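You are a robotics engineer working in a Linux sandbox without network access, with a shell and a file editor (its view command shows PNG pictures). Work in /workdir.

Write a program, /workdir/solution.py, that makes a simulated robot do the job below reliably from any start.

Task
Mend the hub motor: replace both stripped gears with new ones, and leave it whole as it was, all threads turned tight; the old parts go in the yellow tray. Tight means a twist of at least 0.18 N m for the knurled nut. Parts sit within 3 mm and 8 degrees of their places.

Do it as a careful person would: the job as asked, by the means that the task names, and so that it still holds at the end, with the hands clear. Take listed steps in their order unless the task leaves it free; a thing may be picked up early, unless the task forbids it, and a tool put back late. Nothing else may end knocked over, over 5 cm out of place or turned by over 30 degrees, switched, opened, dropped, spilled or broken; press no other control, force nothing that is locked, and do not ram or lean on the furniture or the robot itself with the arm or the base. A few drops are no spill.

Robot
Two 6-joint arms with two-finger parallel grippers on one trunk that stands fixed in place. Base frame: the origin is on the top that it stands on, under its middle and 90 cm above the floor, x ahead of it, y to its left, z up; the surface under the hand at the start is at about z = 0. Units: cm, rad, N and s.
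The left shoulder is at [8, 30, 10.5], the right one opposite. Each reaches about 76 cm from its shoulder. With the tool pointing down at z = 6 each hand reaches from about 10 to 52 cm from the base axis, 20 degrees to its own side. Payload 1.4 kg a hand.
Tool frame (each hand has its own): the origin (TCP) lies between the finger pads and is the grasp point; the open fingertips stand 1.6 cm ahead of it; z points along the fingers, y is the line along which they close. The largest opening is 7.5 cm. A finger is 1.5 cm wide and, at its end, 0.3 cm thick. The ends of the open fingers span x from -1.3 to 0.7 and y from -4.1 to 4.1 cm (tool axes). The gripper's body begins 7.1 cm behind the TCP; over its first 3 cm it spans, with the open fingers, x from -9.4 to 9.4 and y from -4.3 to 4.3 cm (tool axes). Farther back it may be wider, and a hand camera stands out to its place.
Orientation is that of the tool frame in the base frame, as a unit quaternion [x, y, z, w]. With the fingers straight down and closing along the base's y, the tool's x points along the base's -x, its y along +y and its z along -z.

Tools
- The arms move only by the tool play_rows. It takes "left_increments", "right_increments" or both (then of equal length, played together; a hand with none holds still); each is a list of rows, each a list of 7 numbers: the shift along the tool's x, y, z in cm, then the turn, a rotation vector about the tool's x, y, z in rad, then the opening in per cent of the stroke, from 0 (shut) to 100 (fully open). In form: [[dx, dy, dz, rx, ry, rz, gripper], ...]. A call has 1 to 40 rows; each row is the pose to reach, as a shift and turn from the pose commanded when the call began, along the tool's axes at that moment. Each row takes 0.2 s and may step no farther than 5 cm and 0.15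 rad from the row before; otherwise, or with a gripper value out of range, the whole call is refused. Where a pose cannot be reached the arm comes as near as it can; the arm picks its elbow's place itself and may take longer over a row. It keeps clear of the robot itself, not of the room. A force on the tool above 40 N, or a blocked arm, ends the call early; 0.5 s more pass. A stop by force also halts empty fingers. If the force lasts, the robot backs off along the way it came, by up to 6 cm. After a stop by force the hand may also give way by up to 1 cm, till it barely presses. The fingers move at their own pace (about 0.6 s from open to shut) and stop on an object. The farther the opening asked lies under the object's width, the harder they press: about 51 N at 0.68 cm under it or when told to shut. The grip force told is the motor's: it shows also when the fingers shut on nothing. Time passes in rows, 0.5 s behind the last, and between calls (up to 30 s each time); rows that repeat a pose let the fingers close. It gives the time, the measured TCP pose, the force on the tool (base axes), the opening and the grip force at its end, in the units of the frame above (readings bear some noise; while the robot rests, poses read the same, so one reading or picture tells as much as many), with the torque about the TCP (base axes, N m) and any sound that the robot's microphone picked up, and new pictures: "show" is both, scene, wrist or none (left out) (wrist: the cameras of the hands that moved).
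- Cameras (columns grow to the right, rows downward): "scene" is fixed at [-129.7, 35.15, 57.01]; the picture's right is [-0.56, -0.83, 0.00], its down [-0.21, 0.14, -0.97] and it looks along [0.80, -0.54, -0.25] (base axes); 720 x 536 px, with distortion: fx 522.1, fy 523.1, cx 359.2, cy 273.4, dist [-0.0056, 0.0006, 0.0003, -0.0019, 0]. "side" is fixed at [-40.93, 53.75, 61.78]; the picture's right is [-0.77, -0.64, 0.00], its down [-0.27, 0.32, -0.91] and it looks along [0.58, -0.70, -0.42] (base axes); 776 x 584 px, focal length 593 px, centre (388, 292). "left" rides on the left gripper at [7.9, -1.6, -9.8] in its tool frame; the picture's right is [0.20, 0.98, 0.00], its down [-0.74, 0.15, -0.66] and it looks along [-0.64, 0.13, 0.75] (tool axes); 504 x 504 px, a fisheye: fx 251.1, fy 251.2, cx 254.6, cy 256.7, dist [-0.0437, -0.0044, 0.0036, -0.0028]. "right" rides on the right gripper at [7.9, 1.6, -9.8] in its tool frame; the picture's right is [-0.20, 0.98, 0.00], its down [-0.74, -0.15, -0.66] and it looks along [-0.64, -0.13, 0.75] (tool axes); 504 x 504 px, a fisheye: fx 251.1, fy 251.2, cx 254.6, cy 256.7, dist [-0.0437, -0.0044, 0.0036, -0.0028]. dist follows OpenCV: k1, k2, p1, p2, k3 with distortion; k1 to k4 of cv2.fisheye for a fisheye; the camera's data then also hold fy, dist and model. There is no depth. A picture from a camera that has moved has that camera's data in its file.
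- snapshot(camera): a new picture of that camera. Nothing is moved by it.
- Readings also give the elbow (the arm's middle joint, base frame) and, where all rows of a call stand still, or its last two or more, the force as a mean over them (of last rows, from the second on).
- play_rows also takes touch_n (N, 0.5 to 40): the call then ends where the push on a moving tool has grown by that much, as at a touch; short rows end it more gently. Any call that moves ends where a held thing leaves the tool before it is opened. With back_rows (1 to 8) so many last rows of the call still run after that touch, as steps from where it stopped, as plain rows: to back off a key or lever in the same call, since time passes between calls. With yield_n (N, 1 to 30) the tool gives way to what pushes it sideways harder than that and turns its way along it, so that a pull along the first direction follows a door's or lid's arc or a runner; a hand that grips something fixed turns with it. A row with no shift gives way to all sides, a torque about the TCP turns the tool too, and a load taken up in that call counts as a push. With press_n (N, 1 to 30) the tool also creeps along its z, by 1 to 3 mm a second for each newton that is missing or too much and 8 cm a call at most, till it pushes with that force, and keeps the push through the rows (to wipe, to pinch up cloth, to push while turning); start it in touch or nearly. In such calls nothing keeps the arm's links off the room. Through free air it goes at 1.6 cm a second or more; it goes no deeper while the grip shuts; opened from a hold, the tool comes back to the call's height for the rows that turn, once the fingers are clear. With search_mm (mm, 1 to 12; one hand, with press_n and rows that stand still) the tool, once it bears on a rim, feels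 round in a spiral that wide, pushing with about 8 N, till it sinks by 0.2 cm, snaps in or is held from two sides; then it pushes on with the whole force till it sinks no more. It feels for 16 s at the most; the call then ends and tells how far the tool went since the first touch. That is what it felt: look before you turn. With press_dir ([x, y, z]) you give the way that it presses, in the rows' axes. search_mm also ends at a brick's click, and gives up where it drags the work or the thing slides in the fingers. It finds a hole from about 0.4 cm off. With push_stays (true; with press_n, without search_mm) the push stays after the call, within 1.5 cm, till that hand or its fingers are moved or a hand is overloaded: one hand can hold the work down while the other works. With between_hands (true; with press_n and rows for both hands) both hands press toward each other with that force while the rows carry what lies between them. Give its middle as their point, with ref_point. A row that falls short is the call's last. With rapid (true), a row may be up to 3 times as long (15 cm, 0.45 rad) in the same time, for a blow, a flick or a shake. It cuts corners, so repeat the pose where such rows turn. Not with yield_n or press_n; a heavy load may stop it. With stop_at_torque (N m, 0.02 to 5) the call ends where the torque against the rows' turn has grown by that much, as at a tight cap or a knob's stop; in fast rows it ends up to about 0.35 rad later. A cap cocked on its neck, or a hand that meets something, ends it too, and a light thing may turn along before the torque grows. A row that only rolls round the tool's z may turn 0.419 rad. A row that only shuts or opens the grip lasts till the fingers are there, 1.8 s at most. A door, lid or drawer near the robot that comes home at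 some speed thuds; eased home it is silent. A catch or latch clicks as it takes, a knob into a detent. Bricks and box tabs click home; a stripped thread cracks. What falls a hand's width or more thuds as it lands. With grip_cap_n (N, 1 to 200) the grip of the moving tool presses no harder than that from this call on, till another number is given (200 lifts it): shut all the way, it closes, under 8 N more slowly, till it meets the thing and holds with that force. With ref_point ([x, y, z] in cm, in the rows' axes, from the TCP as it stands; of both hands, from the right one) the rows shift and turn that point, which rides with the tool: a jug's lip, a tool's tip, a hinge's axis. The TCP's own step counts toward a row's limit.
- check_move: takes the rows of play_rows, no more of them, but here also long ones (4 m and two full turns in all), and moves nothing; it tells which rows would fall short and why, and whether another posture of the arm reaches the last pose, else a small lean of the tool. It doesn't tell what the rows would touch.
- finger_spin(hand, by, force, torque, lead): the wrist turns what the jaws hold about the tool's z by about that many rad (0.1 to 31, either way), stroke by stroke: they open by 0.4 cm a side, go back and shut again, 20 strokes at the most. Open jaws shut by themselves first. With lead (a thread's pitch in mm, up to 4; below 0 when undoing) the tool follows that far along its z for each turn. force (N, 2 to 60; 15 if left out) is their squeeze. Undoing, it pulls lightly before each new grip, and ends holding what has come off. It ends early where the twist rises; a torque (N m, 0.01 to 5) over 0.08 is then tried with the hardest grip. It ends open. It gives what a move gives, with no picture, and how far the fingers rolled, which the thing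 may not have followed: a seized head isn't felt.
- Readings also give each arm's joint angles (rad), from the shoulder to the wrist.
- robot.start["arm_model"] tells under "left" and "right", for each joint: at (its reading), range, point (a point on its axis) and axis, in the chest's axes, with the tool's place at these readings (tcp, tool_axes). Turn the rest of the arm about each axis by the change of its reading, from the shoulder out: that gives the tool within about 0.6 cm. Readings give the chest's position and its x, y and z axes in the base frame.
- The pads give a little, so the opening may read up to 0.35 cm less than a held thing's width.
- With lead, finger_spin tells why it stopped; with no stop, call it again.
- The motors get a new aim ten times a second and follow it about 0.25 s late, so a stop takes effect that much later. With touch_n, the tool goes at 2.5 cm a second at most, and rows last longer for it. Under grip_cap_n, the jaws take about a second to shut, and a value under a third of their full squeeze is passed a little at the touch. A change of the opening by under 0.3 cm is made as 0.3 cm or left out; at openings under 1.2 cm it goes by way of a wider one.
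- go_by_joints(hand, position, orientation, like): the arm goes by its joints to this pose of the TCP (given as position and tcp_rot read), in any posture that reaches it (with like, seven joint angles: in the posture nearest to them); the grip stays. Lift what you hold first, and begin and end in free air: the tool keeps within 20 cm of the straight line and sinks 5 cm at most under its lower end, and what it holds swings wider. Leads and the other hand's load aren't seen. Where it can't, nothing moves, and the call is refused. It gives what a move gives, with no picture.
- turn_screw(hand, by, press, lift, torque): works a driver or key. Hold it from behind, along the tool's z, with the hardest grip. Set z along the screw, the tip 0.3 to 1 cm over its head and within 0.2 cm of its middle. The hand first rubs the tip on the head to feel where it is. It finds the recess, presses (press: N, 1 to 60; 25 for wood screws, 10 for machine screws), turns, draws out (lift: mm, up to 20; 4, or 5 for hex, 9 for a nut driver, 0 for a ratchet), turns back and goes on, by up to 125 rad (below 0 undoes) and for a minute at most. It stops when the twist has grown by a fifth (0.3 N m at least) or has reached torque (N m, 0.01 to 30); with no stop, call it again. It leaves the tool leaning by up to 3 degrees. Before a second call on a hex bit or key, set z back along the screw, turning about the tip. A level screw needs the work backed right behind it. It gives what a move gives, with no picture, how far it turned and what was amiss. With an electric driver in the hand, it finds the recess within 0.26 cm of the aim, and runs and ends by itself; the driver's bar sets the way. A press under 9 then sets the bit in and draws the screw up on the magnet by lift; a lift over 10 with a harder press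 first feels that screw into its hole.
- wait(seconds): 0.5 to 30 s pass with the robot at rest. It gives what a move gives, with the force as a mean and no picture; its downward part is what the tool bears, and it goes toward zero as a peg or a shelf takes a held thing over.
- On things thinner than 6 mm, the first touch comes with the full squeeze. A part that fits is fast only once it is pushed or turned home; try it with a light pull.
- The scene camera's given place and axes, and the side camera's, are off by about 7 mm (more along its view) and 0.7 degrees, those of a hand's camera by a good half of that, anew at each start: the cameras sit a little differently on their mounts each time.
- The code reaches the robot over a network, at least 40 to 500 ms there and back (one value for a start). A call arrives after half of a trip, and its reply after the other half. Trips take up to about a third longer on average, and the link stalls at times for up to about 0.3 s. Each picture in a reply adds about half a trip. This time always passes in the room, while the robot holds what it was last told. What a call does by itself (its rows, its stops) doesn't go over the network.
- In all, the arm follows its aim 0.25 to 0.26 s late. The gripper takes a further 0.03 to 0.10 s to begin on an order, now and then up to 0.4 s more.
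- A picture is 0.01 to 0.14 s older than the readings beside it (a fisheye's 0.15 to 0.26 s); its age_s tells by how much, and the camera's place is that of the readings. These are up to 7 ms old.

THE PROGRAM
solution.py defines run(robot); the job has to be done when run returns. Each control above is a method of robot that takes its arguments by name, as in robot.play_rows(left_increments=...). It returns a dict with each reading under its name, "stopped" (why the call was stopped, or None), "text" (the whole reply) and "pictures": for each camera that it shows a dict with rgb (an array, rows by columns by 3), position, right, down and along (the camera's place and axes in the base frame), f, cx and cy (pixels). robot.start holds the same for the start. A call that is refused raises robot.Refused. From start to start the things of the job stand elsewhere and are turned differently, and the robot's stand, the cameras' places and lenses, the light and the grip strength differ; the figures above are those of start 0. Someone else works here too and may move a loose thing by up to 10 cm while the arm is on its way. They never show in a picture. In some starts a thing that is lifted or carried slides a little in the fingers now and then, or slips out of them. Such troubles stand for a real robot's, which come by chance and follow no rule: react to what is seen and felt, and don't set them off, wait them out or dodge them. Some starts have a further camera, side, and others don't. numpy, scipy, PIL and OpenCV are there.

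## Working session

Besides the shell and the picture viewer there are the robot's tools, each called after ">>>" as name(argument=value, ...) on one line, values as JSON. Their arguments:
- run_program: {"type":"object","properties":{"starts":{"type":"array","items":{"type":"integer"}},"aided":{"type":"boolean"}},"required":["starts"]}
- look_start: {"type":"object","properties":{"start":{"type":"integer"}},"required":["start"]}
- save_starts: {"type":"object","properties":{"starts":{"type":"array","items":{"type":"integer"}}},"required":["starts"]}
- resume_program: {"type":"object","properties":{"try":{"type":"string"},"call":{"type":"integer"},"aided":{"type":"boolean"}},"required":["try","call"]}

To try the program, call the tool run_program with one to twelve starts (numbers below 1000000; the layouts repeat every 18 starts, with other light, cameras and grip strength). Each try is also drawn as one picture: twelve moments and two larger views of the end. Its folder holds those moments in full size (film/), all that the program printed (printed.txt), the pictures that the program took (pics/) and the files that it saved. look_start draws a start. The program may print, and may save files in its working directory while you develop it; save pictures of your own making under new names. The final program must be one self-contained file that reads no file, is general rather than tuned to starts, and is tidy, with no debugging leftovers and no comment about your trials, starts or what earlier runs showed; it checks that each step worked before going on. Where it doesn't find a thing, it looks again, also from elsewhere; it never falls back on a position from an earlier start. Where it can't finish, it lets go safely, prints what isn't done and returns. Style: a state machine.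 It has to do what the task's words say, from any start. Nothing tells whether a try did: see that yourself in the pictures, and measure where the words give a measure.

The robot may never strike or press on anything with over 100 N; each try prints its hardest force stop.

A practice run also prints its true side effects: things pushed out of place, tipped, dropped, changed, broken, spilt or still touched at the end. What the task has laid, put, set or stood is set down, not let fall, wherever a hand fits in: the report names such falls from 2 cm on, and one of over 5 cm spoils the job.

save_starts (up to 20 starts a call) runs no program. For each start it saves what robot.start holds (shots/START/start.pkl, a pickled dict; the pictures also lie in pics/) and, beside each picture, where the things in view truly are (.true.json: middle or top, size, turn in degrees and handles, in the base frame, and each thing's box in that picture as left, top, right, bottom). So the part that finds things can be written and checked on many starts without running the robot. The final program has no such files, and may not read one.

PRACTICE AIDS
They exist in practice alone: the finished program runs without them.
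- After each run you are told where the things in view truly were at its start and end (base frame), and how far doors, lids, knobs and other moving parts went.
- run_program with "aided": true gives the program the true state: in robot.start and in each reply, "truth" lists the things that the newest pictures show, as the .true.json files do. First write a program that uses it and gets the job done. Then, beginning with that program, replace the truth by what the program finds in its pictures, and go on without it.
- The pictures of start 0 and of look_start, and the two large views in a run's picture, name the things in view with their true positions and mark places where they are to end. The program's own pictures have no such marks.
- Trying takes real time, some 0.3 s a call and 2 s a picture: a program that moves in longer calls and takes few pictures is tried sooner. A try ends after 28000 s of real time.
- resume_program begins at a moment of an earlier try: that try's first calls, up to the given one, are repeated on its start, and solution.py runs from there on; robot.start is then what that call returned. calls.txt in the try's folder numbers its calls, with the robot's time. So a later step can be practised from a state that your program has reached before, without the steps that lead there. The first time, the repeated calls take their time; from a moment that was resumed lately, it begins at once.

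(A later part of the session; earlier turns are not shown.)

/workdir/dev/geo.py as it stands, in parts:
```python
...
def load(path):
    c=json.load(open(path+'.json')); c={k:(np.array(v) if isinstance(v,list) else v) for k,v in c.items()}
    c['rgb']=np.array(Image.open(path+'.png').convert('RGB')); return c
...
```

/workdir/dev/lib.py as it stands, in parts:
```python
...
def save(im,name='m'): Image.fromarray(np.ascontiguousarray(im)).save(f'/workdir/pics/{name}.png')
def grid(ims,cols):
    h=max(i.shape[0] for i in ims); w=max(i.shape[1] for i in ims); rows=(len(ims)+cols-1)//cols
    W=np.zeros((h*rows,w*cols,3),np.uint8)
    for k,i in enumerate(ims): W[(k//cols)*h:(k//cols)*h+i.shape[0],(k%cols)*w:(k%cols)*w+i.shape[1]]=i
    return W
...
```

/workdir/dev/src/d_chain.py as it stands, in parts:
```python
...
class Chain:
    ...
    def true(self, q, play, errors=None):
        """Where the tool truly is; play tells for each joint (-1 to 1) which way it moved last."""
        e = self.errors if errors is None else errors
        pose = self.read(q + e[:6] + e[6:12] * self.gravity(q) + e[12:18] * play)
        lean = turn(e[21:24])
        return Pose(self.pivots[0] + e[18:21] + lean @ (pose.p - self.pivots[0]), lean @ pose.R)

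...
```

```bash
cd /workdir/dev; cat src/c_map.py src/d_chain.py lib.py f1.py
```

```text
# ---------------------------------------------------------------- a map of the room's features

def features(view):
    """SIFT points of a view and their descriptors, scaled so that a dot product tells their likeness."""
    grey = cv2.cvtColor(view.rgb, cv2.COLOR_RGB2GRAY)
    sift = cv2.SIFT_create(contrastThreshold=0.022, enable_precise_upscale=True)
    keys, descriptors = sift.detectAndCompute(grey, None)
    if descriptors is None:
        return np.zeros((0, 2)), np.zeros((0, 128), np.float32)
    uv = np.array([key.pt for key in keys])
    keep = view.shows(uv) & (np.array([key.size for key in keys]) < 14)
    return uv[keep], np.sqrt(descriptors / descriptors.sum(1, keepdims=True))[keep]


def best_pairs(likeness, allowed, ratio):
    """Rows and columns that choose each other, clearly, among the allowed pairs."""
    score = np.where(allowed, likeness, 0)
    if min(score.shape) < 2:
        return np.zeros(0, int), np.zeros(0, int)
    columns = score.argmax(1)
    second, first = np.partition(score, -2, 1)[:, -2:].T
    rows = np.arange(len(columns))
    good = (score.argmax(0)[columns] == rows) & (first > 0.86) & (1 - first < ratio * (1 - second))
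    return rows[good], columns[good]


def pose_slopes(view, pose, points):
    """Pixels of the points, and their derivatives by the points and by a shift and turn of the camera."""
    local = pose.into(points)
    by_point = view.slopes(local) @ pose.R.T
    return view.pixels(local), by_point, np.concatenate([-by_point, np.cross(by_point, (points - pose.p)[:, None])], 2)


class FeatureMap:
    """Feature points in space, from a bundle adjustment that also corrects the poses of the given views."""

    def __init__(self, views):
        found = [features(view) for view in views]
        for gate, ratio, softness in ((0.05, 0.55, (4, 3, 2, 1.5, 1, 1, 0.7, 0.7)), (0.005, 0.7, (1, 0.7, 0.5, 0.5, 0.5))):
            self.points, owner, index, uv, descriptors = self._tracks(views, found, gate, ratio)
            for soft in softness:
                error, firmness = self._adjust(views, owner, index, uv, soft)
        good = (error < 1.0) & (np.bincount(index, error < 1.0)[index] >= 2)
        self.support = np.bincount(owner[good], minlength=len(views))
        self.index, self.descriptors = index[good], descriptors[good]
        self.covariance = 0.3 ** 2 * np.linalg.inv(firmness)

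    @staticmethod
    def _tracks(views, found, gate, ratio):
        """Chains matching features through the views and gives each chain a first place."""
        rays = [view.rays(uv) for view, (uv, _) in zip(views, found)]
        chains = {}
        for i, a in enumerate(views):
            for j, b in enumerate(views[:i]):
                base = b.pose.p - a.pose.p
                if norm(base) < 2:
                    continue
                allowed = np.abs(unit(np.cross(base, rays[i])) @ rays[j].T) < gate
                allowed &= (rays[i] @ unit(base))[:, None] > rays[j] @ unit(base) - gate
                for m, n in zip(*best_pairs(found[i][1] @ found[j][1].T, allowed, ratio)):
                    one, other = chains.get((i, m), {i: m}), chains.get((j, n), {j: n})
                    if not one.keys() & other.keys():
                        joined = {**one, **other}
                        chains.update({key: joined for key in joined.items()})
        depths = np.geomspace(8, 500, 60)
        points, sightings = [], []
        for chain in {id(chain): chain for chain in chains.values() if len(chain) >= 3}.values():
            eyes = np.array([views[i].pose.p for i in chain])
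            towards = np.array([rays[i][m] for i, m in chain.items()])
            places = eyes[0] + depths[:, None] * towards[0]
            misfit = norm(unit(places[:, None] - eyes) - towards).mean(1)
            if misfit.min() < gate + 0.01:
                sightings += [(i, len(points), m) for i, m in chain.items()]
                points.append(places[misfit.argmin()])
        if len(points) < 60:
            raise Setback("too few features to correct the arm's readings by")
        owner, index, _ = np.array(sightings).T
        return (np.array(points), owner, index, np.array([found[i][0][m] for i, _, m in sightings]),
                np.array([found[i][1][m] for i, _, m in sightings]))

    def _adjust(self, views, owner, index, uv, soft):
        """One robust step of the bundle adjustment."""
        n, m = len(views), len(self.points)
        cameras, camera_pull = np.zeros((n, 6, n, 6)), np.zeros((n, 6))
        firmness, point_pull = np.tile(np.eye(3) * 1e-6, (m, 1, 1)), np.zeros((m, 3))
        link, error = np.zeros((m, n, 6, 3)), np.zeros(len(uv))
        prior = np.array([0.1] * 3 + [1.0] * 3)
        for i, view in enumerate(views):
            mine = owner == i
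            k = index[mine]
            pixels, by_point, by_pose = pose_slopes(view, view.pose, self.points[k])
            r = pixels - uv[mine]
            error[mine] = norm(r)
            w = 1 / (1 + (norm(r) / soft) ** 2)
            cameras[i, :, i] = np.einsum("k,kai,kaj->ij", w, by_pose, by_pose) + np.diag(prior)
            camera_pull[i] = np.einsum("k,kai,ka->i", w, by_pose, r) + prior * view.told.way_to(view.pose)
            firmness[k] += np.einsum("k,kai,kaj->kij", w, by_point, by_point)
            point_pull[k] += np.einsum("k,kai,ka->ki", w, by_point, r)
            link[k, i] = np.einsum("k,kai,kaj->kij", w, by_pose, by_point)
        link = link.reshape(m, 6 * n, 3)
        loose = np.linalg.inv(firmness)
        gain = link @ loose
        reduced = cameras.reshape(6 * n, 6 * n) - np.tensordot(gain, link, ([0, 2], [0, 2]))
        step = -np.linalg.solve(reduced, camera_pull.ravel() - np.einsum("kij,kj->i", gain, point_pull))
        shift = -np.einsum("kij,kj->ki", loose, point_pull + step @ link)
        most = 0.3 * norm(self.points - views[0].pose.p)
        self.points += shift * np.minimum(1, most / (norm(shift) + 1e-9))[:, None]
        for view, way in zip(views, step.reshape(n, 6)):
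            view.pose = view.pose.moved(way[:3], way[3:])
        return error, firmness

    def reframe(self, views, pivot, rotation, scale):
        """Turns and scales the map and its views about a point."""
        self.points = pivot + scale * (self.points - pivot) @ rotation.T
        self.covariance = rotation @ self.covariance @ rotation.T
        for view in views:
            view.pose = Pose(pivot + scale * rotation @ (view.pose.p - pivot), rotation @ view.pose.R)

    def locate(self, view, spread):
        """Corrects view.pose, good to about spread (shifts, turns), by the map; tells how many points agreed."""
        uv, descriptors = features(view)
        expected = view.project(self.points)[self.index]
        near = np.abs(uv[:, None] - expected).max(2) < 10
        rows, columns = best_pairs(descriptors @ self.descriptors.T, near, 1.01)
        if len(rows) < 12:
            return 0
        uv, index = uv[rows], self.index[columns]
        pose, prior = view.pose, np.repeat(spread, 3) ** -2.0
        for soft in (12, 6, 3, 2, 2):
            pixels, by_point, by_pose = pose_slopes(view, pose, self.points[index])
            trust = np.linalg.inv(by_point @ self.covariance[index] @ by_point.transpose(0, 2, 1) + 0.3 ** 2 * np.eye(2))
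            r = pixels - uv
            misfit = np.einsum("ka,kab,kb->k", r, trust, r)
            weighted = (trust @ by_pose) / (1 + misfit / soft ** 2)[:, None, None]
            way = -np.linalg.solve(np.einsum("kai,kaj->ij", weighted, by_pose) + np.diag(prior),
                                   np.einsum("kai,ka->i", weighted, r) + prior * view.pose.way_to(pose))
            pose = pose.moved(way[:3], way[3:])
        agreed = int((misfit < 9).sum())
        if agreed >= 12:
            view.pose = pose
        return agreed


# ---------------------------------------------------------------- the arm's kinematics

JOINTS = [0, 1, 3, 4, 5, 6]
LINK_WEIGHTS = np.array([0.0, 13.7, 9.8, 4.4, 3.9, 6.9])


class Chain:
    """Kinematics as the motors read them, and a fitted model of where the tool truly is."""

    SPREAD = np.r_[[0.03] * 6, [0.0, 0.002, 0.003, 0.005, 0.012, 0.02], [0.002] + [0.0004] * 5, [1.5] * 3, [0.02] * 3]
    USUAL = np.r_[[0.0] * 6, [0.0, 0.001, 0.003, 0.004, 0.011, 0.01], [-0.0025] + [-0.0003] * 5, [0.0] * 6]

    def __init__(self, start, side):
        model = start["arm_model"][side]
        chest = Pose(start["chest position"], orthonormal(np.array(start["chest axes"], float).T))
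        self.rest = np.array(model["at"])[JOINTS]
        self.limits = np.array(model["range"])[JOINTS]
        self.pivots = chest.out(np.array(model["point"])[JOINTS])
        self.axes = unit(np.array(model["axis"])[JOINTS]) @ chest.R.T
        self.tool = chest @ Pose(model["tcp"], orthonormal(np.array(model["tool_axes"], float).T))
        self.errors = self.USUAL.copy()

    def forward(self, q):
        """The tool's pose, and the joints' axes and pivots."""
        frame, axes, pivots = Pose(np.zeros(3)), [], []
        for axis, pivot, angle in zip(self.axes, self.pivots, q - self.rest):
            axes.append(frame.R @ axis)
            pivots.append(frame.out(pivot))
            rotation = turn(axis * angle)
            frame = frame @ Pose(pivot - rotation @ pivot, rotation)
        return frame @ self.tool, np.array(axes), np.array(pivots)

    def read(self, q):
        return self.forward(q)[0]

    def jacobian(self, q):
        pose, axes, pivots = self.forward(q)
        return np.vstack([np.cross(axes, pose.p - pivots).T, axes.T])

    def gravity(self, q):
        """Rough torques of the links' weights on the joints, in N m."""
        pose, axes, pivots = self.forward(q)
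        middles = np.array([pivots[1], pivots[1:3].mean(0), pivots[2:4].mean(0), pivots[4], pivots[5], pose.out([0, 0, -10])])
        levers = np.cross(middles - pivots[:, None], -UP)
        return (np.einsum("jlk,jk->jl", levers, axes) * np.triu(np.ones((6, 6)))) @ LINK_WEIGHTS / 100

    def true(self, q, play, errors=None):
        """Where the tool truly is; play tells for each joint (-1 to 1) which way it moved last."""
        e = self.errors if errors is None else errors
        pose = self.read(q + e[:6] + e[6:12] * self.gravity(q) + e[12:18] * play)
        lean = turn(e[21:24])
        return Pose(self.pivots[0] + e[18:21] + lean @ (pose.p - self.pivots[0]), lean @ pose.R)

    def solve(self, goal, q, model):
        """Joint angles near q for which model(q) is the goal."""
        for _ in range(30):
            jacobian = self.jacobian(q) * np.repeat([1, 20], 3)[:, None]
            miss = model(q).way_to(goal) * np.repeat([1, 20], 3)
            if norm(miss) < 0.003:
                return q
            step = np.linalg.solve(jacobian.T @ jacobian + 0.01 * np.eye(6), jacobian.T @ miss)
            q = q + step * min(1, 0.4 / np.abs(step).max())
        return None

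    def room(self, q):
        """How far the nearest joint is from its end."""
        return -1.0 if q is None else min((q - self.limits[:, 0]).min(), (self.limits[:, 1] - q).min())
import glob,pickle,time,os
_here='/workdir/dev/src/'
for _f in sorted(glob.glob(_here+'*.py')): exec(compile(open(_f).read(),_f,'exec'))
np.set_printoptions(suppress=True,precision=3,linewidth=200)
from PIL import Image
def save(im,name='m'): Image.fromarray(np.ascontiguousarray(im)).save(f'/workdir/pics/{name}.png')
def grid(ims,cols):
    h=max(i.shape[0] for i in ims); w=max(i.shape[1] for i in ims); rows=(len(ims)+cols-1)//cols
    W=np.zeros((h*rows,w*cols,3),np.uint8)
    for k,i in enumerate(ims): W[(k//cols)*h:(k//cols)*h+i.shape[0],(k%cols)*w:(k%cols)*w+i.shape[1]]=i
    return W
def overlay(view,uv,s=4,box=None,col=(0,255,0),centre=None,text=None):
    uv=np.asarray(uv).reshape(-1,2)
    im=cv2.resize(view.rgb,None,fx=s,fy=s,interpolation=cv2.INTER_CUBIC)
    for u in (uv+.5)*s-.5: cv2.circle(im,(int(round(u[0])),int(round(u[1]))),1,col,-1)
    if box:
        c=(uv.min(0)+uv.max(0))/2*s if centre is None else np.array(centre)*s
        im=cv2.getRectSubPix(im,(box,box),(float(c[0]),float(c[1])))
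    im=np.ascontiguousarray(im[::-1,::-1])
    if text: cv2.putText(im,str(text),(4,16),0,.5,(255,255,0),1)
    return im
from lib import *
runs=['003_start0','003_start3']+[f'004_start{s}' for s in (1,2,4,5,6,7)]
out={}
for run in runs:
    L=pickle.load(open(f'../runs/{run}/log.pkl','rb')); C=Chain(L[0],'left'); V=[]; play=np.zeros(6); q0=None
    for e in L:
        q=np.array(e['left_joint angles'])[JOINTS]
        if q0 is not None: play=np.clip(play+(q-q0)/0.003,-1,1)
        q0=q
        if 'left' in e['pictures']:
            v=View(e['pictures']['left']); v.q=q; v.play=play; v.width=e['left_width']; v.tcp=Pose(e['left_position'],Rotation.from_quat(e['left_tcp_rot']).as_matrix()); V.append(v)
    A=[v for v in V if v.width>7]; F=[v for v in V if v.width<7]
    G=np.array([cv2.cvtColor(v.rgb,cv2.COLOR_RGB2GRAY) for v in A]); dark=(np.percentile(G,70,axis=0)<75).astype(np.uint8)
    for v in A: v.hidden=cv2.dilate(cv2.morphologyEx(dark,cv2.MORPH_OPEN,np.ones((5,5))),np.ones((9,9)))>0
    t=time.time(); M=FeatureMap(A); print(run,len(M.points),M.support,round(time.time()-t,1))
    a=np.arange(60)*np.pi/30
    best=None
    for dx,dy in [(0,0),(1,0),(-1,0),(0,1),(0,-1),(1,1),(-1,-1),(1,-1),(-1,1)]:
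        c0=np.array([31.8+dx,6.3+dy,9.2])
        def ol(x,v):
            G=v.pose.R.T@turn([x[3],x[4],0]); h=heading(a)@G.T
            return v.pose.into(c0+x[:3])+h*5.42*(1+x[5]),heading(a+np.pi/2)@G.T,h,np.ones(60,bool),np.ones(60)
        x,s,n=fit_outline(A,ol,[1,1,1,.03,.03,.01],(12,8,5,3,2,2))
        if best is None or s>best[0]: best=(s,x,c0+x[:3])
        if s>.7: break
    s,x,c=best; print('  cover',c,np.degrees(x[3:5]),5.42*(1+x[5]),s)
    M.reframe(A,c,turn([x[3],x[4],0]).T,1/(1+x[5]))
    out[run]=(C,A,F,M,c)
pickle.dump(out,open('f1.pkl','wb'))
```

```bash
cd /workdir/dev; cat lib1.py e3.py; cat kfit.py
```

```text
import json, pickle, os
DOWN = np.diag([-1.0, 1.0, -1.0])
def rz(a): return rv([0, 0, a])
def tool(p, lean=0., roll=0., side=0.):
    "lean outward (deg), roll 0 = camera on the shoulder's side"
    a = np.arctan2(p[1] - 30, p[0] - 6)
    return rz(a) @ rv([0, -np.radians(lean), 0]) @ rv([np.radians(side), 0, 0]) @ rz(np.radians(roll)) @ DOWN
LOG = []
def logit(kind, r, **kw):
    d = {k: v for k, v in r.items() if k not in ('pictures',)}
    d['pictures'] = {c: dict(p) for c, p in (r.get('pictures') or {}).items()}
    d['kind'] = kind; d.update(kw); LOG.append(d)
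def dump():
    pickle.dump(LOG, open('log.pkl', 'wb'))
class Arm:
    def __init__(s, robot, side):
        s.robot, s.side = robot, side
        s.K = Kin(robot.start, side)
        s.take(robot.start)
        s.cp, s.cR = s.p.copy(), s.R.copy()
        s.g = min(100, s.w / 7.5 * 100)
    def take(s, r):
        s.r = r
        s.p = np.array(r[s.side + '_position'], float)
        s.R = Rot.from_quat(r[s.side + '_tcp_rot']).as_matrix()
        s.w = r[s.side + '_width']
        s.f = np.array(r[s.side + '_force'])
        s.q = np.array(r[s.side + '_joint angles'])[J6]
    def say(s, tag):
        qc = s.K.ik(s.cp, s.cR, s.q)[0]
        print(tag, 't', s.r['time_s'], 'cmd', np.round(s.cp, 2), 'err', np.round(s.p - s.cp, 2), np.round(np.degrees(lg(s.R @ s.cR.T)), 1), 'dq', np.round((s.q - qc) * 1000).astype(int), 'F', s.f, 'T', s.r[s.side + '_ft_torque'], 'w', s.w, s.r[s.side + '_grasp_force'], s.r['stopped'] or '', [f'{k}: {v}' for k, v in s.r.items() if not k.startswith(('left_', 'right_', 'chest', 'left joints', 'right joints')) and k not in ('stopped', 'text', 'time_s', 'pictures', 'truth')] or '')
    def joints(s, p, R):
        r = s.robot.go_by_joints(hand=s.side, position=[float(x) for x in p], orientation=[float(x) for x in Rot.from_matrix(R).as_quat()])
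        s.cp, s.cR = np.array(p, float), R
        s.take(r); s.say('joints'); logit('joints', r, cp=s.cp, cR=s.cR)
    def move(s, p=None, R=None, g=None, step=3.0, astep=0.12, hold=0, **kw):
        p = s.cp if p is None else np.array(p, float)
        R = s.cR if R is None else R
        if g is not None: s.g = g
        d = s.cR.T @ (p - s.cp)
        v = lg(s.cR.T @ R)
        n = max(1, int(np.ceil(max(np.linalg.norm(d) / step, np.linalg.norm(v) / astep))))
        n = min(n, 40 - hold)
        q = s.q
        for k in range(1, n + 1):
            q, ok = s.K.ik(s.cp + s.cR @ d * k / n, s.cR @ rv(v * k / n), q)
            if not ok:
                print('unreachable', p, k, n, q); return None
        rows = [[*(d * k / n), *(v * k / n), min(100, s.g)] for k in range(1, n + 1)]
        rows += [rows[-1]] * hold
        rows = [[float(x) for x in r] for r in rows]
        r = s.robot.play_rows(**{s.side + '_increments': rows}, **kw)
        s.cp, s.cR = p.copy(), R.copy()
        s.take(r); s.say('move'); logit('move', r, cp=s.cp, cR=s.cR)
        return r
    def snap(s):
        r = s.robot.snapshot(camera=s.side)
        d = dict(s.r); d['pictures'] = r['pictures']; d['truth'] = r.get('truth')
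        logit('snap', d, cp=s.cp, cR=s.cR)
        return r['pictures'][s.side]
def run(robot):
    logit('start', robot.start)
    L = Arm(robot, 'left')
    try:
        p = [26, 30, 15]; L.joints(p, tool(p, 0))
        for g in (70, 40, 15, 100):
            L.move(g=g, hold=2, show='wrist')
        views = [([26, 20, 17], 8, 10), ([31.8, 6.3, 17], 10, -40), ([31.8, 6.3, 17], 10, 20), ([31.8, 6.3, 17], 10, 80), ([31.8, 6.3, 22], 20, 20), ([28, -2, 17], 12, 40), ([24, 10, 18], 6, 30),
                 ([23, 18, 12], 0, 50), ([34, 22, 10], 0, -20), ([26, 32, 12], 0, -30), ([26, 22, 16], 25, -10)]
        for p, lean, roll in views:
            L.move(p, tool(p, lean, roll), hold=2, show='wrist')
    finally:
        dump()
from sfm import *
from scipy.optimize import least_squares
for run in sys.argv[1:]:
    L,V=views(run); Rs,ps,X,o=pickle.load(open(f'sfm_{run}.pkl','rb'))
    K=Kin(L[0],'left')
    # nominal hand-eye
    Q=[];Tc=[]
    for v in V:
        e=v['e']; Rt=Rot.from_quat(e['left_tcp_rot']).as_matrix(); pt=np.array(e['left_position'])
        Tc.append(np.r_[Rt.T@(v['position']-pt),lg(Rt.T@camR(v))])
    Tc=np.array(Tc); print(Tc.mean(0),Tc.std(0)); Tc=Tc.mean(0); Rc=rv(Tc[3:])
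    for v in V:
        Q.append(K.ik(np.array(v['e']['left_position']),camR(v)@Rc.T,v['q'])[0])
    Q=np.array(Q); print('q diff',np.round((Q-[v['q'] for v in V]).mean(0),4),np.round((Q-[v['q'] for v in V]).std(0),4))
    allq=[np.array(e['left_joint angles'])[J6] for e in L]
    S=[];s=np.zeros(6)
    for k,e in enumerate(L):
        if k: s=np.clip(s+(allq[k]-allq[k-1])/0.003,-1,1)
        if 'left' in e['pictures']: S.append(s.copy())
    S=np.array(S)
    def tau(q):
        p,R,J,P=K.fk(q,True); A=J[3:].T
        ms=[(1,1.4,(P[1]+P[2])/2),(2,1.0,(P[2]+P[3])/2),(3,.45,P[4]),(4,.4,P[5]),(5,.7,p-R[:,2]*10)]
        return np.array([sum(np.cross(c-P[j],[0,0,-m*.0981])@A[j] for i,m,c in ms if i>=j) for j in range(6)])
    T=np.array([tau(q) for q in Q])
    for name,sf,sb in [('offs',1e-7,1e-7),('flex',.02,1e-7),('back',1e-7,.01),('both',.02,.01)]:
        sig=np.r_[[.03]*6,[sf]*6,[sb]*6,[.5]*3,[.01]*3,[5]*3,[.1]*3,.05]
        def res(x):
            y=x*sig; out=[]
            for q,t,s,R,p in zip(Q,T,S,Rs,ps):
                pt,Rt=K.fk(q+y[:6]+y[6:12]*t+y[12:18]*s)
                G=rv(y[27:30]); c0=np.array([25,12,25])
                out.append(np.r_[(pt+Rt@(Tc[:3]+y[18:21])-(G@(p-c0)*(1+y[30])+c0+y[24:27]))/.04,lg(Rt@rv(y[21:24])@Rc@(G@R).T)/.0015])
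            return np.r_[np.ravel(out),x]
        r=least_squares(res,np.zeros(31),method='lm'); y=r.x*sig; e=r.fun[:-31].reshape(-1,6)
        np.set_printoptions(suppress=True,precision=3,linewidth=200)
        print(name,'rms mm',e[:,:3].std(0)*.4,'deg',np.degrees(e[:,3:].std(0)*.0015))
        print('   off',np.degrees(y[:6]),'flex',np.degrees(y[6:12]),'back',np.degrees(y[12:18]),'\n   he',y[18:21],np.degrees(y[21:24]),'gauge',y[24:27],np.degrees(y[27:30]),y[30])
    print(T.mean(0),T.std(0))
```

View /workdir/start0/pics/000_side.png

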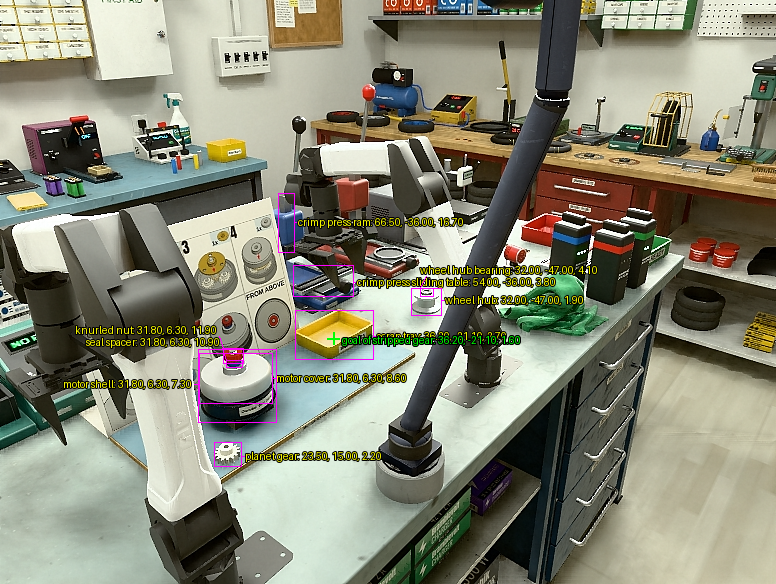

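```bash
cd /workdir/dev; cat mont.py; ls ../runs ../runs/004_start1/pics ../shots/0 ../shots/0/pics; python -c "
import json;d=json.load(open('../shots/0/pics/000_side.true.json'));print(json.dumps(d)[:3000])"; python mont.py m ../runs/004_start1/pics/*left.png -c 4 -s 0.8 -r
```

```text
import sys
from PIL import Image, ImageDraw
def mont(files, out, cols=3, scale=1.0, rot=False, crop=None):
    ims=[Image.open(f).convert('RGB') for f in files]
    if crop: ims=[i.crop(crop) for i in ims]
    if rot: ims=[i.rotate(180) for i in ims]
    ims=[i.resize((int(i.width*scale),int(i.height*scale)),Image.LANCZOS) for i in ims]
    w=max(i.width for i in ims); h=max(i.height for i in ims)
    cols=min(cols,len(ims))
    W=Image.new('RGB',(w*cols,h*((len(ims)+cols-1)//cols)))
    for k,i in enumerate(ims):
        ImageDraw.Draw(i).text((2,2),'/'.join(files[k].split('/')[-3:]).replace('/pics',''),fill=(255,255,0))
        W.paste(i,((k%cols)*w,(k//cols)*h))
    W.save(out)
if __name__=='__main__':
    import argparse
    a=argparse.ArgumentParser(); a.add_argument('out'); a.add_argument('files',nargs='+'); a.add_argument('-c',type=int,default=3); a.add_argument('-s',type=float,default=1); a.add_argument('-r',action='store_true'); a.add_argument('--crop')
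    a=a.parse_args(); mont(a.files,a.out,a.c,a.s,a.r,tuple(map(int,a.crop.split(','))) if a.crop else None)
../runs:
002_start0
003_start0
003_start3
004_start1
004_start2
004_start4
004_start5
004_start6
004_start7

../runs/004_start1/pics:
000_left.json
000_left.png
000_right.json
000_right.png
000_scene.json
000_scene.png
000_side.json
000_side.png
002_left.json
002_left.png
003_left.json
003_left.png
004_left.json
004_left.png
006_left.json
006_left.png
007_left.json
007_left.png
008_left.json
008_left.png
010_left.json
010_left.png
011_left.json
011_left.png
013_left.json
013_left.png
014_left.json
014_left.png
015_left.json
015_left.png
017_left.json
017_left.png
018_left.json
018_left.png
019_left.json
019_left.png
021_left.json
021_left.png

../shots/0:
pics
start.pkl

../shots/0/pics:
000_left.json
000_left.png
000_left.true.json
000_right.json
000_right.png
000_right.true.json
000_scene.json
000_scene.png
000_scene.true.json
000_side.json
000_side.png
000_side.true.json
{"time_s": 0.0, "things": [{"name": "planet gear", "centre": [23.5, 15.0, 2.2], "size": [3.8, 3.9, 2.0], "yaw": -175.0, "tilt": 0, "foot_top_z": [1.2, 3.2], "box": [214, 442, 241, 466]}, {"name": "planet gear", "centre": [38.1, 15.9, 2.2], "size": [3.8, 3.9, 2.0], "yaw": 86.0, "tilt": 0, "foot_top_z": [1.2, 3.2]}, {"name": "motor cover", "centre": [31.8, 6.3, 8.6], "size": [11.6, 11.6, 3.6], "yaw": -90.0, "tilt": 0, "foot_top_z": [6.8, 10.4], "box": [199, 353, 272, 403]}, {"name": "seal spacer", "centre": [31.8, 6.3, 10.9], "size": [2.4, 2.4, 1.0], "yaw": -90.0, "tilt": 0, "foot_top_z": [10.4, 11.4], "box": [226, 360, 242, 367]}, {"name": "knurled nut", "centre": [31.8, 6.3, 11.9], "size": [3.0, 3.0, 1.1], "yaw": -90.0, "tilt": 0, "foot_top_z": [11.4, 12.5], "box": [223, 348, 243, 363]}, {"name":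 "yellow tray", "top": [36.2, -21.1, 1.6], "size": [11.8, 8.8], "yaw": -90.0}, {"name": "scrap tray", "centre": [36.2, -21.1, 2.7], "size": [13.0, 10.0, 3.0], "yaw": -90.0, "tilt": 0, "foot_top_z": [1.2, 4.2], "box": [295, 310, 373, 359]}, {"name": "crimp press sliding table", "centre": [54.0, -36.0, 3.8], "handles": [[47.5, -36.0, 4.6]], "moves": "slides", "axis": [-1.0, 0.0, 0.0], "now": 12.0, "shut_open": [0.0, 12.0], "box": [293, 265, 353, 296]}, {"name": "wheel hub bearing", "centre": [32.0, -47.0, 4.1], "moves": "slides", "axis": [0.0, 0.0, -1.0], "now": 0.0, "shut_open": [0.0, 0.7], "box": [420, 288, 433, 296]}, {"name": "wheel hub", "centre": [32.0, -47.0, 1.9], "size": [6.8, 6.8, 3.8], "yaw": 0.0, "tilt": 0, "foot_top_z": [0.0, 3.8], "box": [411, 288, 441, 315]}, {"name": "motor shell", "centre": [31.8, 6.3, 7.3], "size": [12.4, 12.4, 11.3], "yaw": -90.0, "tilt": 0, "foot_top_z": [1.6, 12.9], "box": [198, 349, 276, 422]}, {"name": "programmer speed limit dial", "centre": [59.5, -12.2, 6.6], "handles": [[59.2, -12.2, 7.3]], "moves": "turns", "axis": [0.3, 0.0, -0.95], "pivot": [59.8, -12.2, 5.6], "now": 0.0, "shut_open": [0.0, 120.0]}, {"name": "crimp press ram", "centre": [66.5, -36.0, 16.7], "moves": "slides", "axis": [0.0, 0.0, -1.0], "now": -0.0, "shut_open": [0.0, 3.6], "box": [278, 193, 294, 252]}, {"name": "pack charger mode dial", "centre": [58.8, 25.3, 7.4], "handles": [[58.6, 25.3, 8.1]], "moves": "turns", "axis": [0.37, 0.0, -0.93], "pivot": [59.2, 25.3, 6.4], "now": 0.0, "shut_open": [0.0, 120.0]}, {"name": "wheel hub bearing", "centre": [26.0, -56.0, 4.1], "moves": "slides", "axis": [0.0, 0.0, -1.0], "now": 0.0, "shut_open": [0.0, 0.7]}, {"name": "wheel hub", "centre": [26.0, -56.0, 1.9], "size": [6.8, 6.8, 3.8], "yaw": 0.0, "tilt": 0, "foot_top_z":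 [0.0, 3.8]}]}Traceback (most recent call last):
    format = EXTENSION[ext]
             ~~~~~~~~~^^^^^
KeyError: ''

The above exception was the direct cause of the following exception:

Traceback (most recent call last):
  File "/workdir/dev/mont.py", line 18, in <module>
    a=a.parse_args(); mont(a.files,a.out,a.c,a.s,a.r,tuple(map(int,a.crop.split(','))) if a.crop else None)
                      ~~~~^^^^^^^^^^^^^^^^^^^^^^^^^^^^^^^^^^^^^^^^^^^^^^^^^^^^^^^^^^^^^^^^^^^^^^^^^^^^^^^^^
  File "/workdir/dev/mont.py", line 14, in mont
    W.save(out)
    ~~~~~~^^^^^
ValueError: unknown file extension: 
```

```bash
cd /workdir/dev; python mont.py ../pics/m.png ../runs/004_start1/pics/0{06,07,08,10,11,13,14,15,17,18,19,21}_left.png -c 4 -s 0.8 -r; grep -A12 -m1 'time_s' ../runs/004_start1/printed.txt | head -5; python - <<'E'
import pickle
L=pickle.load(open('../runs/004_start1/log.pkl','rb'))
print(L[5]['text'])
E
```

```text
time_s: 7.6
left_position: [26.07, 29.95, 14.97]
left_tcp_rot: [0.0, 1.0, -0.002, 0.0]
left_force: [0.5, -0.7, 0.8]
left_mean force: [1.06, -0.43, 0.45]
left_ft_torque: [0.01, 0.0, 0.03]
left_width: 7.48
left_grasp_force: 0.1
left_joint angles: [0.0, -0.099, 0.0, 1.822, 1.421, 1.567, 0.0]
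left_elbow: [5.39, 30.02, 36.82]
right_position: [39.61, -29.63, 12.75]
right_tcp_rot: [0.0, 1.0, 0.002, -0.011]
right_force: [0.2, 0.0, 0.2]
right_mean force: [-0.09, 0.13, 0.16]
right_ft_torque: [0.03, 0.0, -0.01]
right_width: 7.5
right_grasp_force: 0.0
right_joint angles: [0.007, 0.449, 0.0, 1.267, 1.449, 1.567, 0.007]
right_elbow: [19.41, -29.92, 34.3]
left joints allow a turn about the tool's z of: [2.094, -2.094]
chest position: [-0.01, -0.01, 10.51]
chest axes: [[1.0, 0.0, 0.0], [0.0, 1.0, 0.0], [0.0, 0.0, 1.0]]
```

View /workdir/pics/m.png

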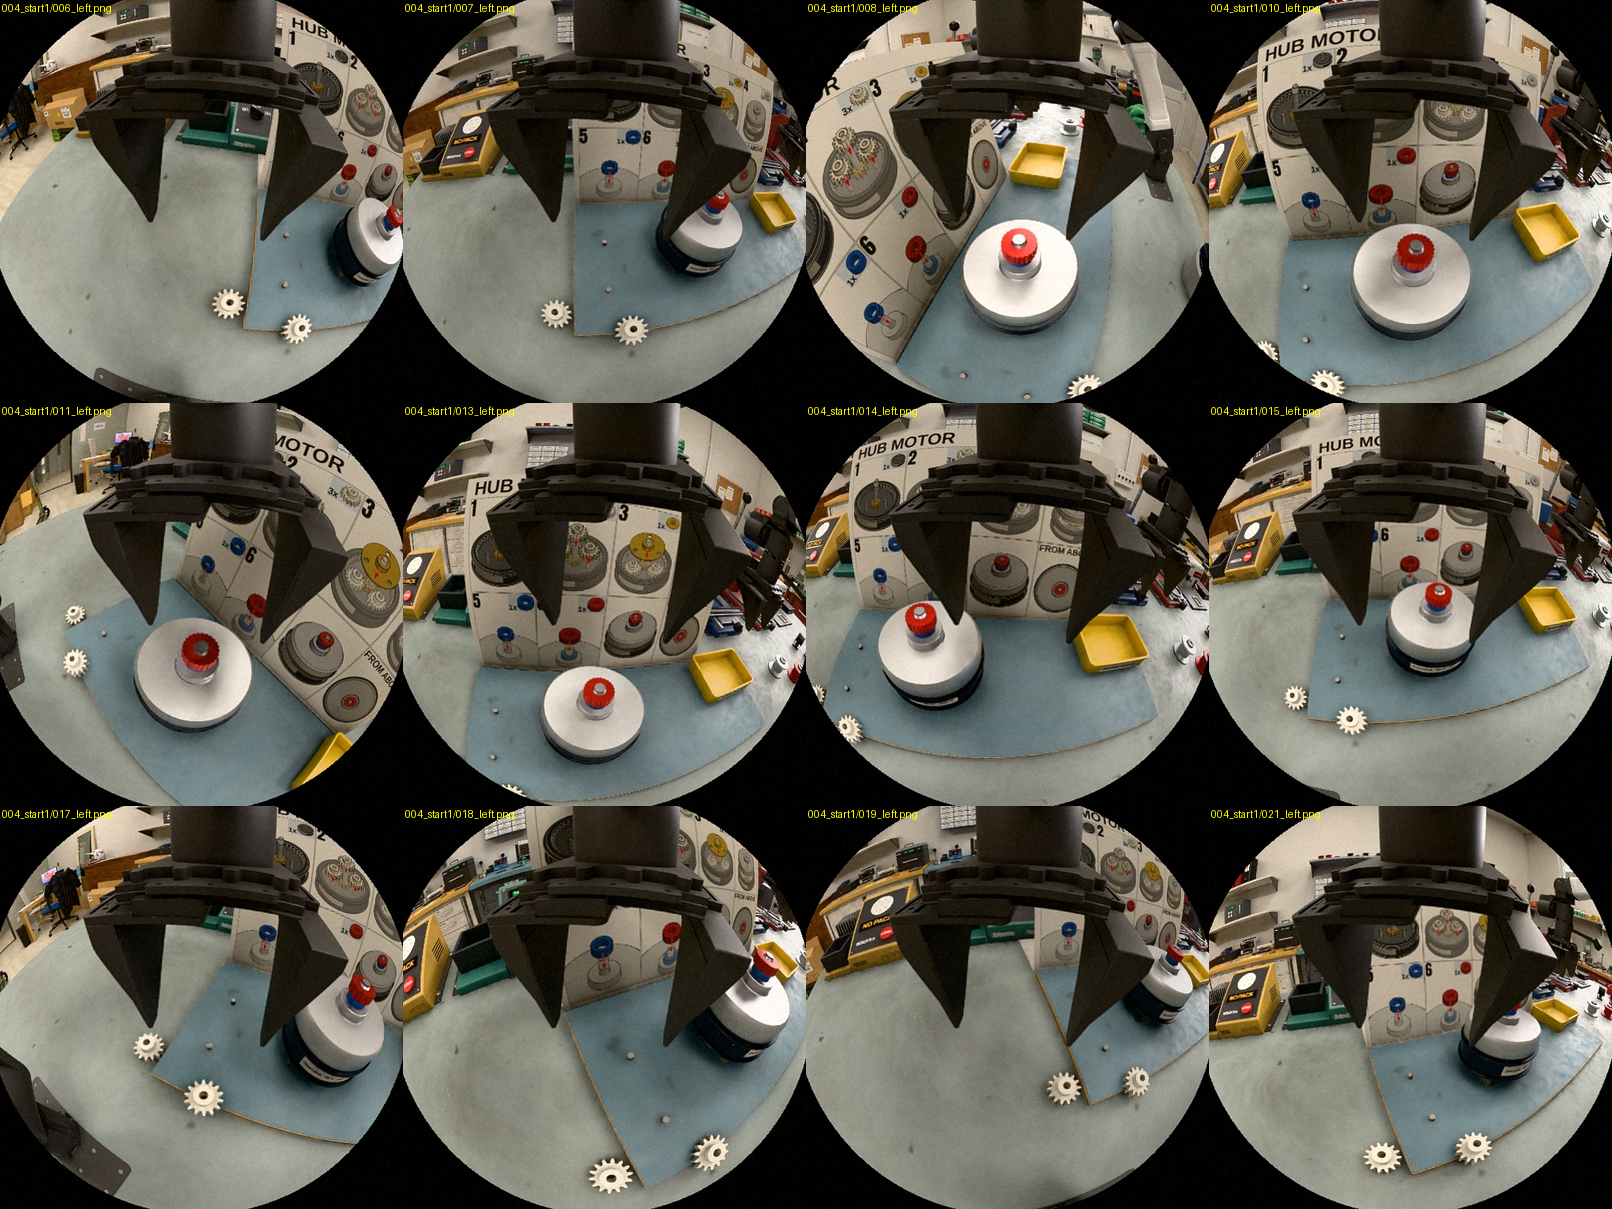

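```bash
cd /workdir/dev; cat > f2.py <<'E'
from lib import *
D=pickle.load(open('f1.pkl','rb'))
ims=[]
for run in ['004_start1','004_start4']:
    C,A,F,M,c=D[run]
    for v in [A[1]]+F[:3]:
        g=(255*(v.rgb/255.)**0.5).astype(np.uint8)
        ims.append(cv2.resize(g[190:400,90:410][::-1,::-1],None,fx=2.4,fy=2.4,interpolation=cv2.INTER_CUBIC)); print(v.width)
save(grid([ims[0],ims[2],ims[4],ims[7]],2))
E
python f2.py
```

```text
7.48
5.3
2.99
1.1
7.49
5.29
3.01
1.1
```

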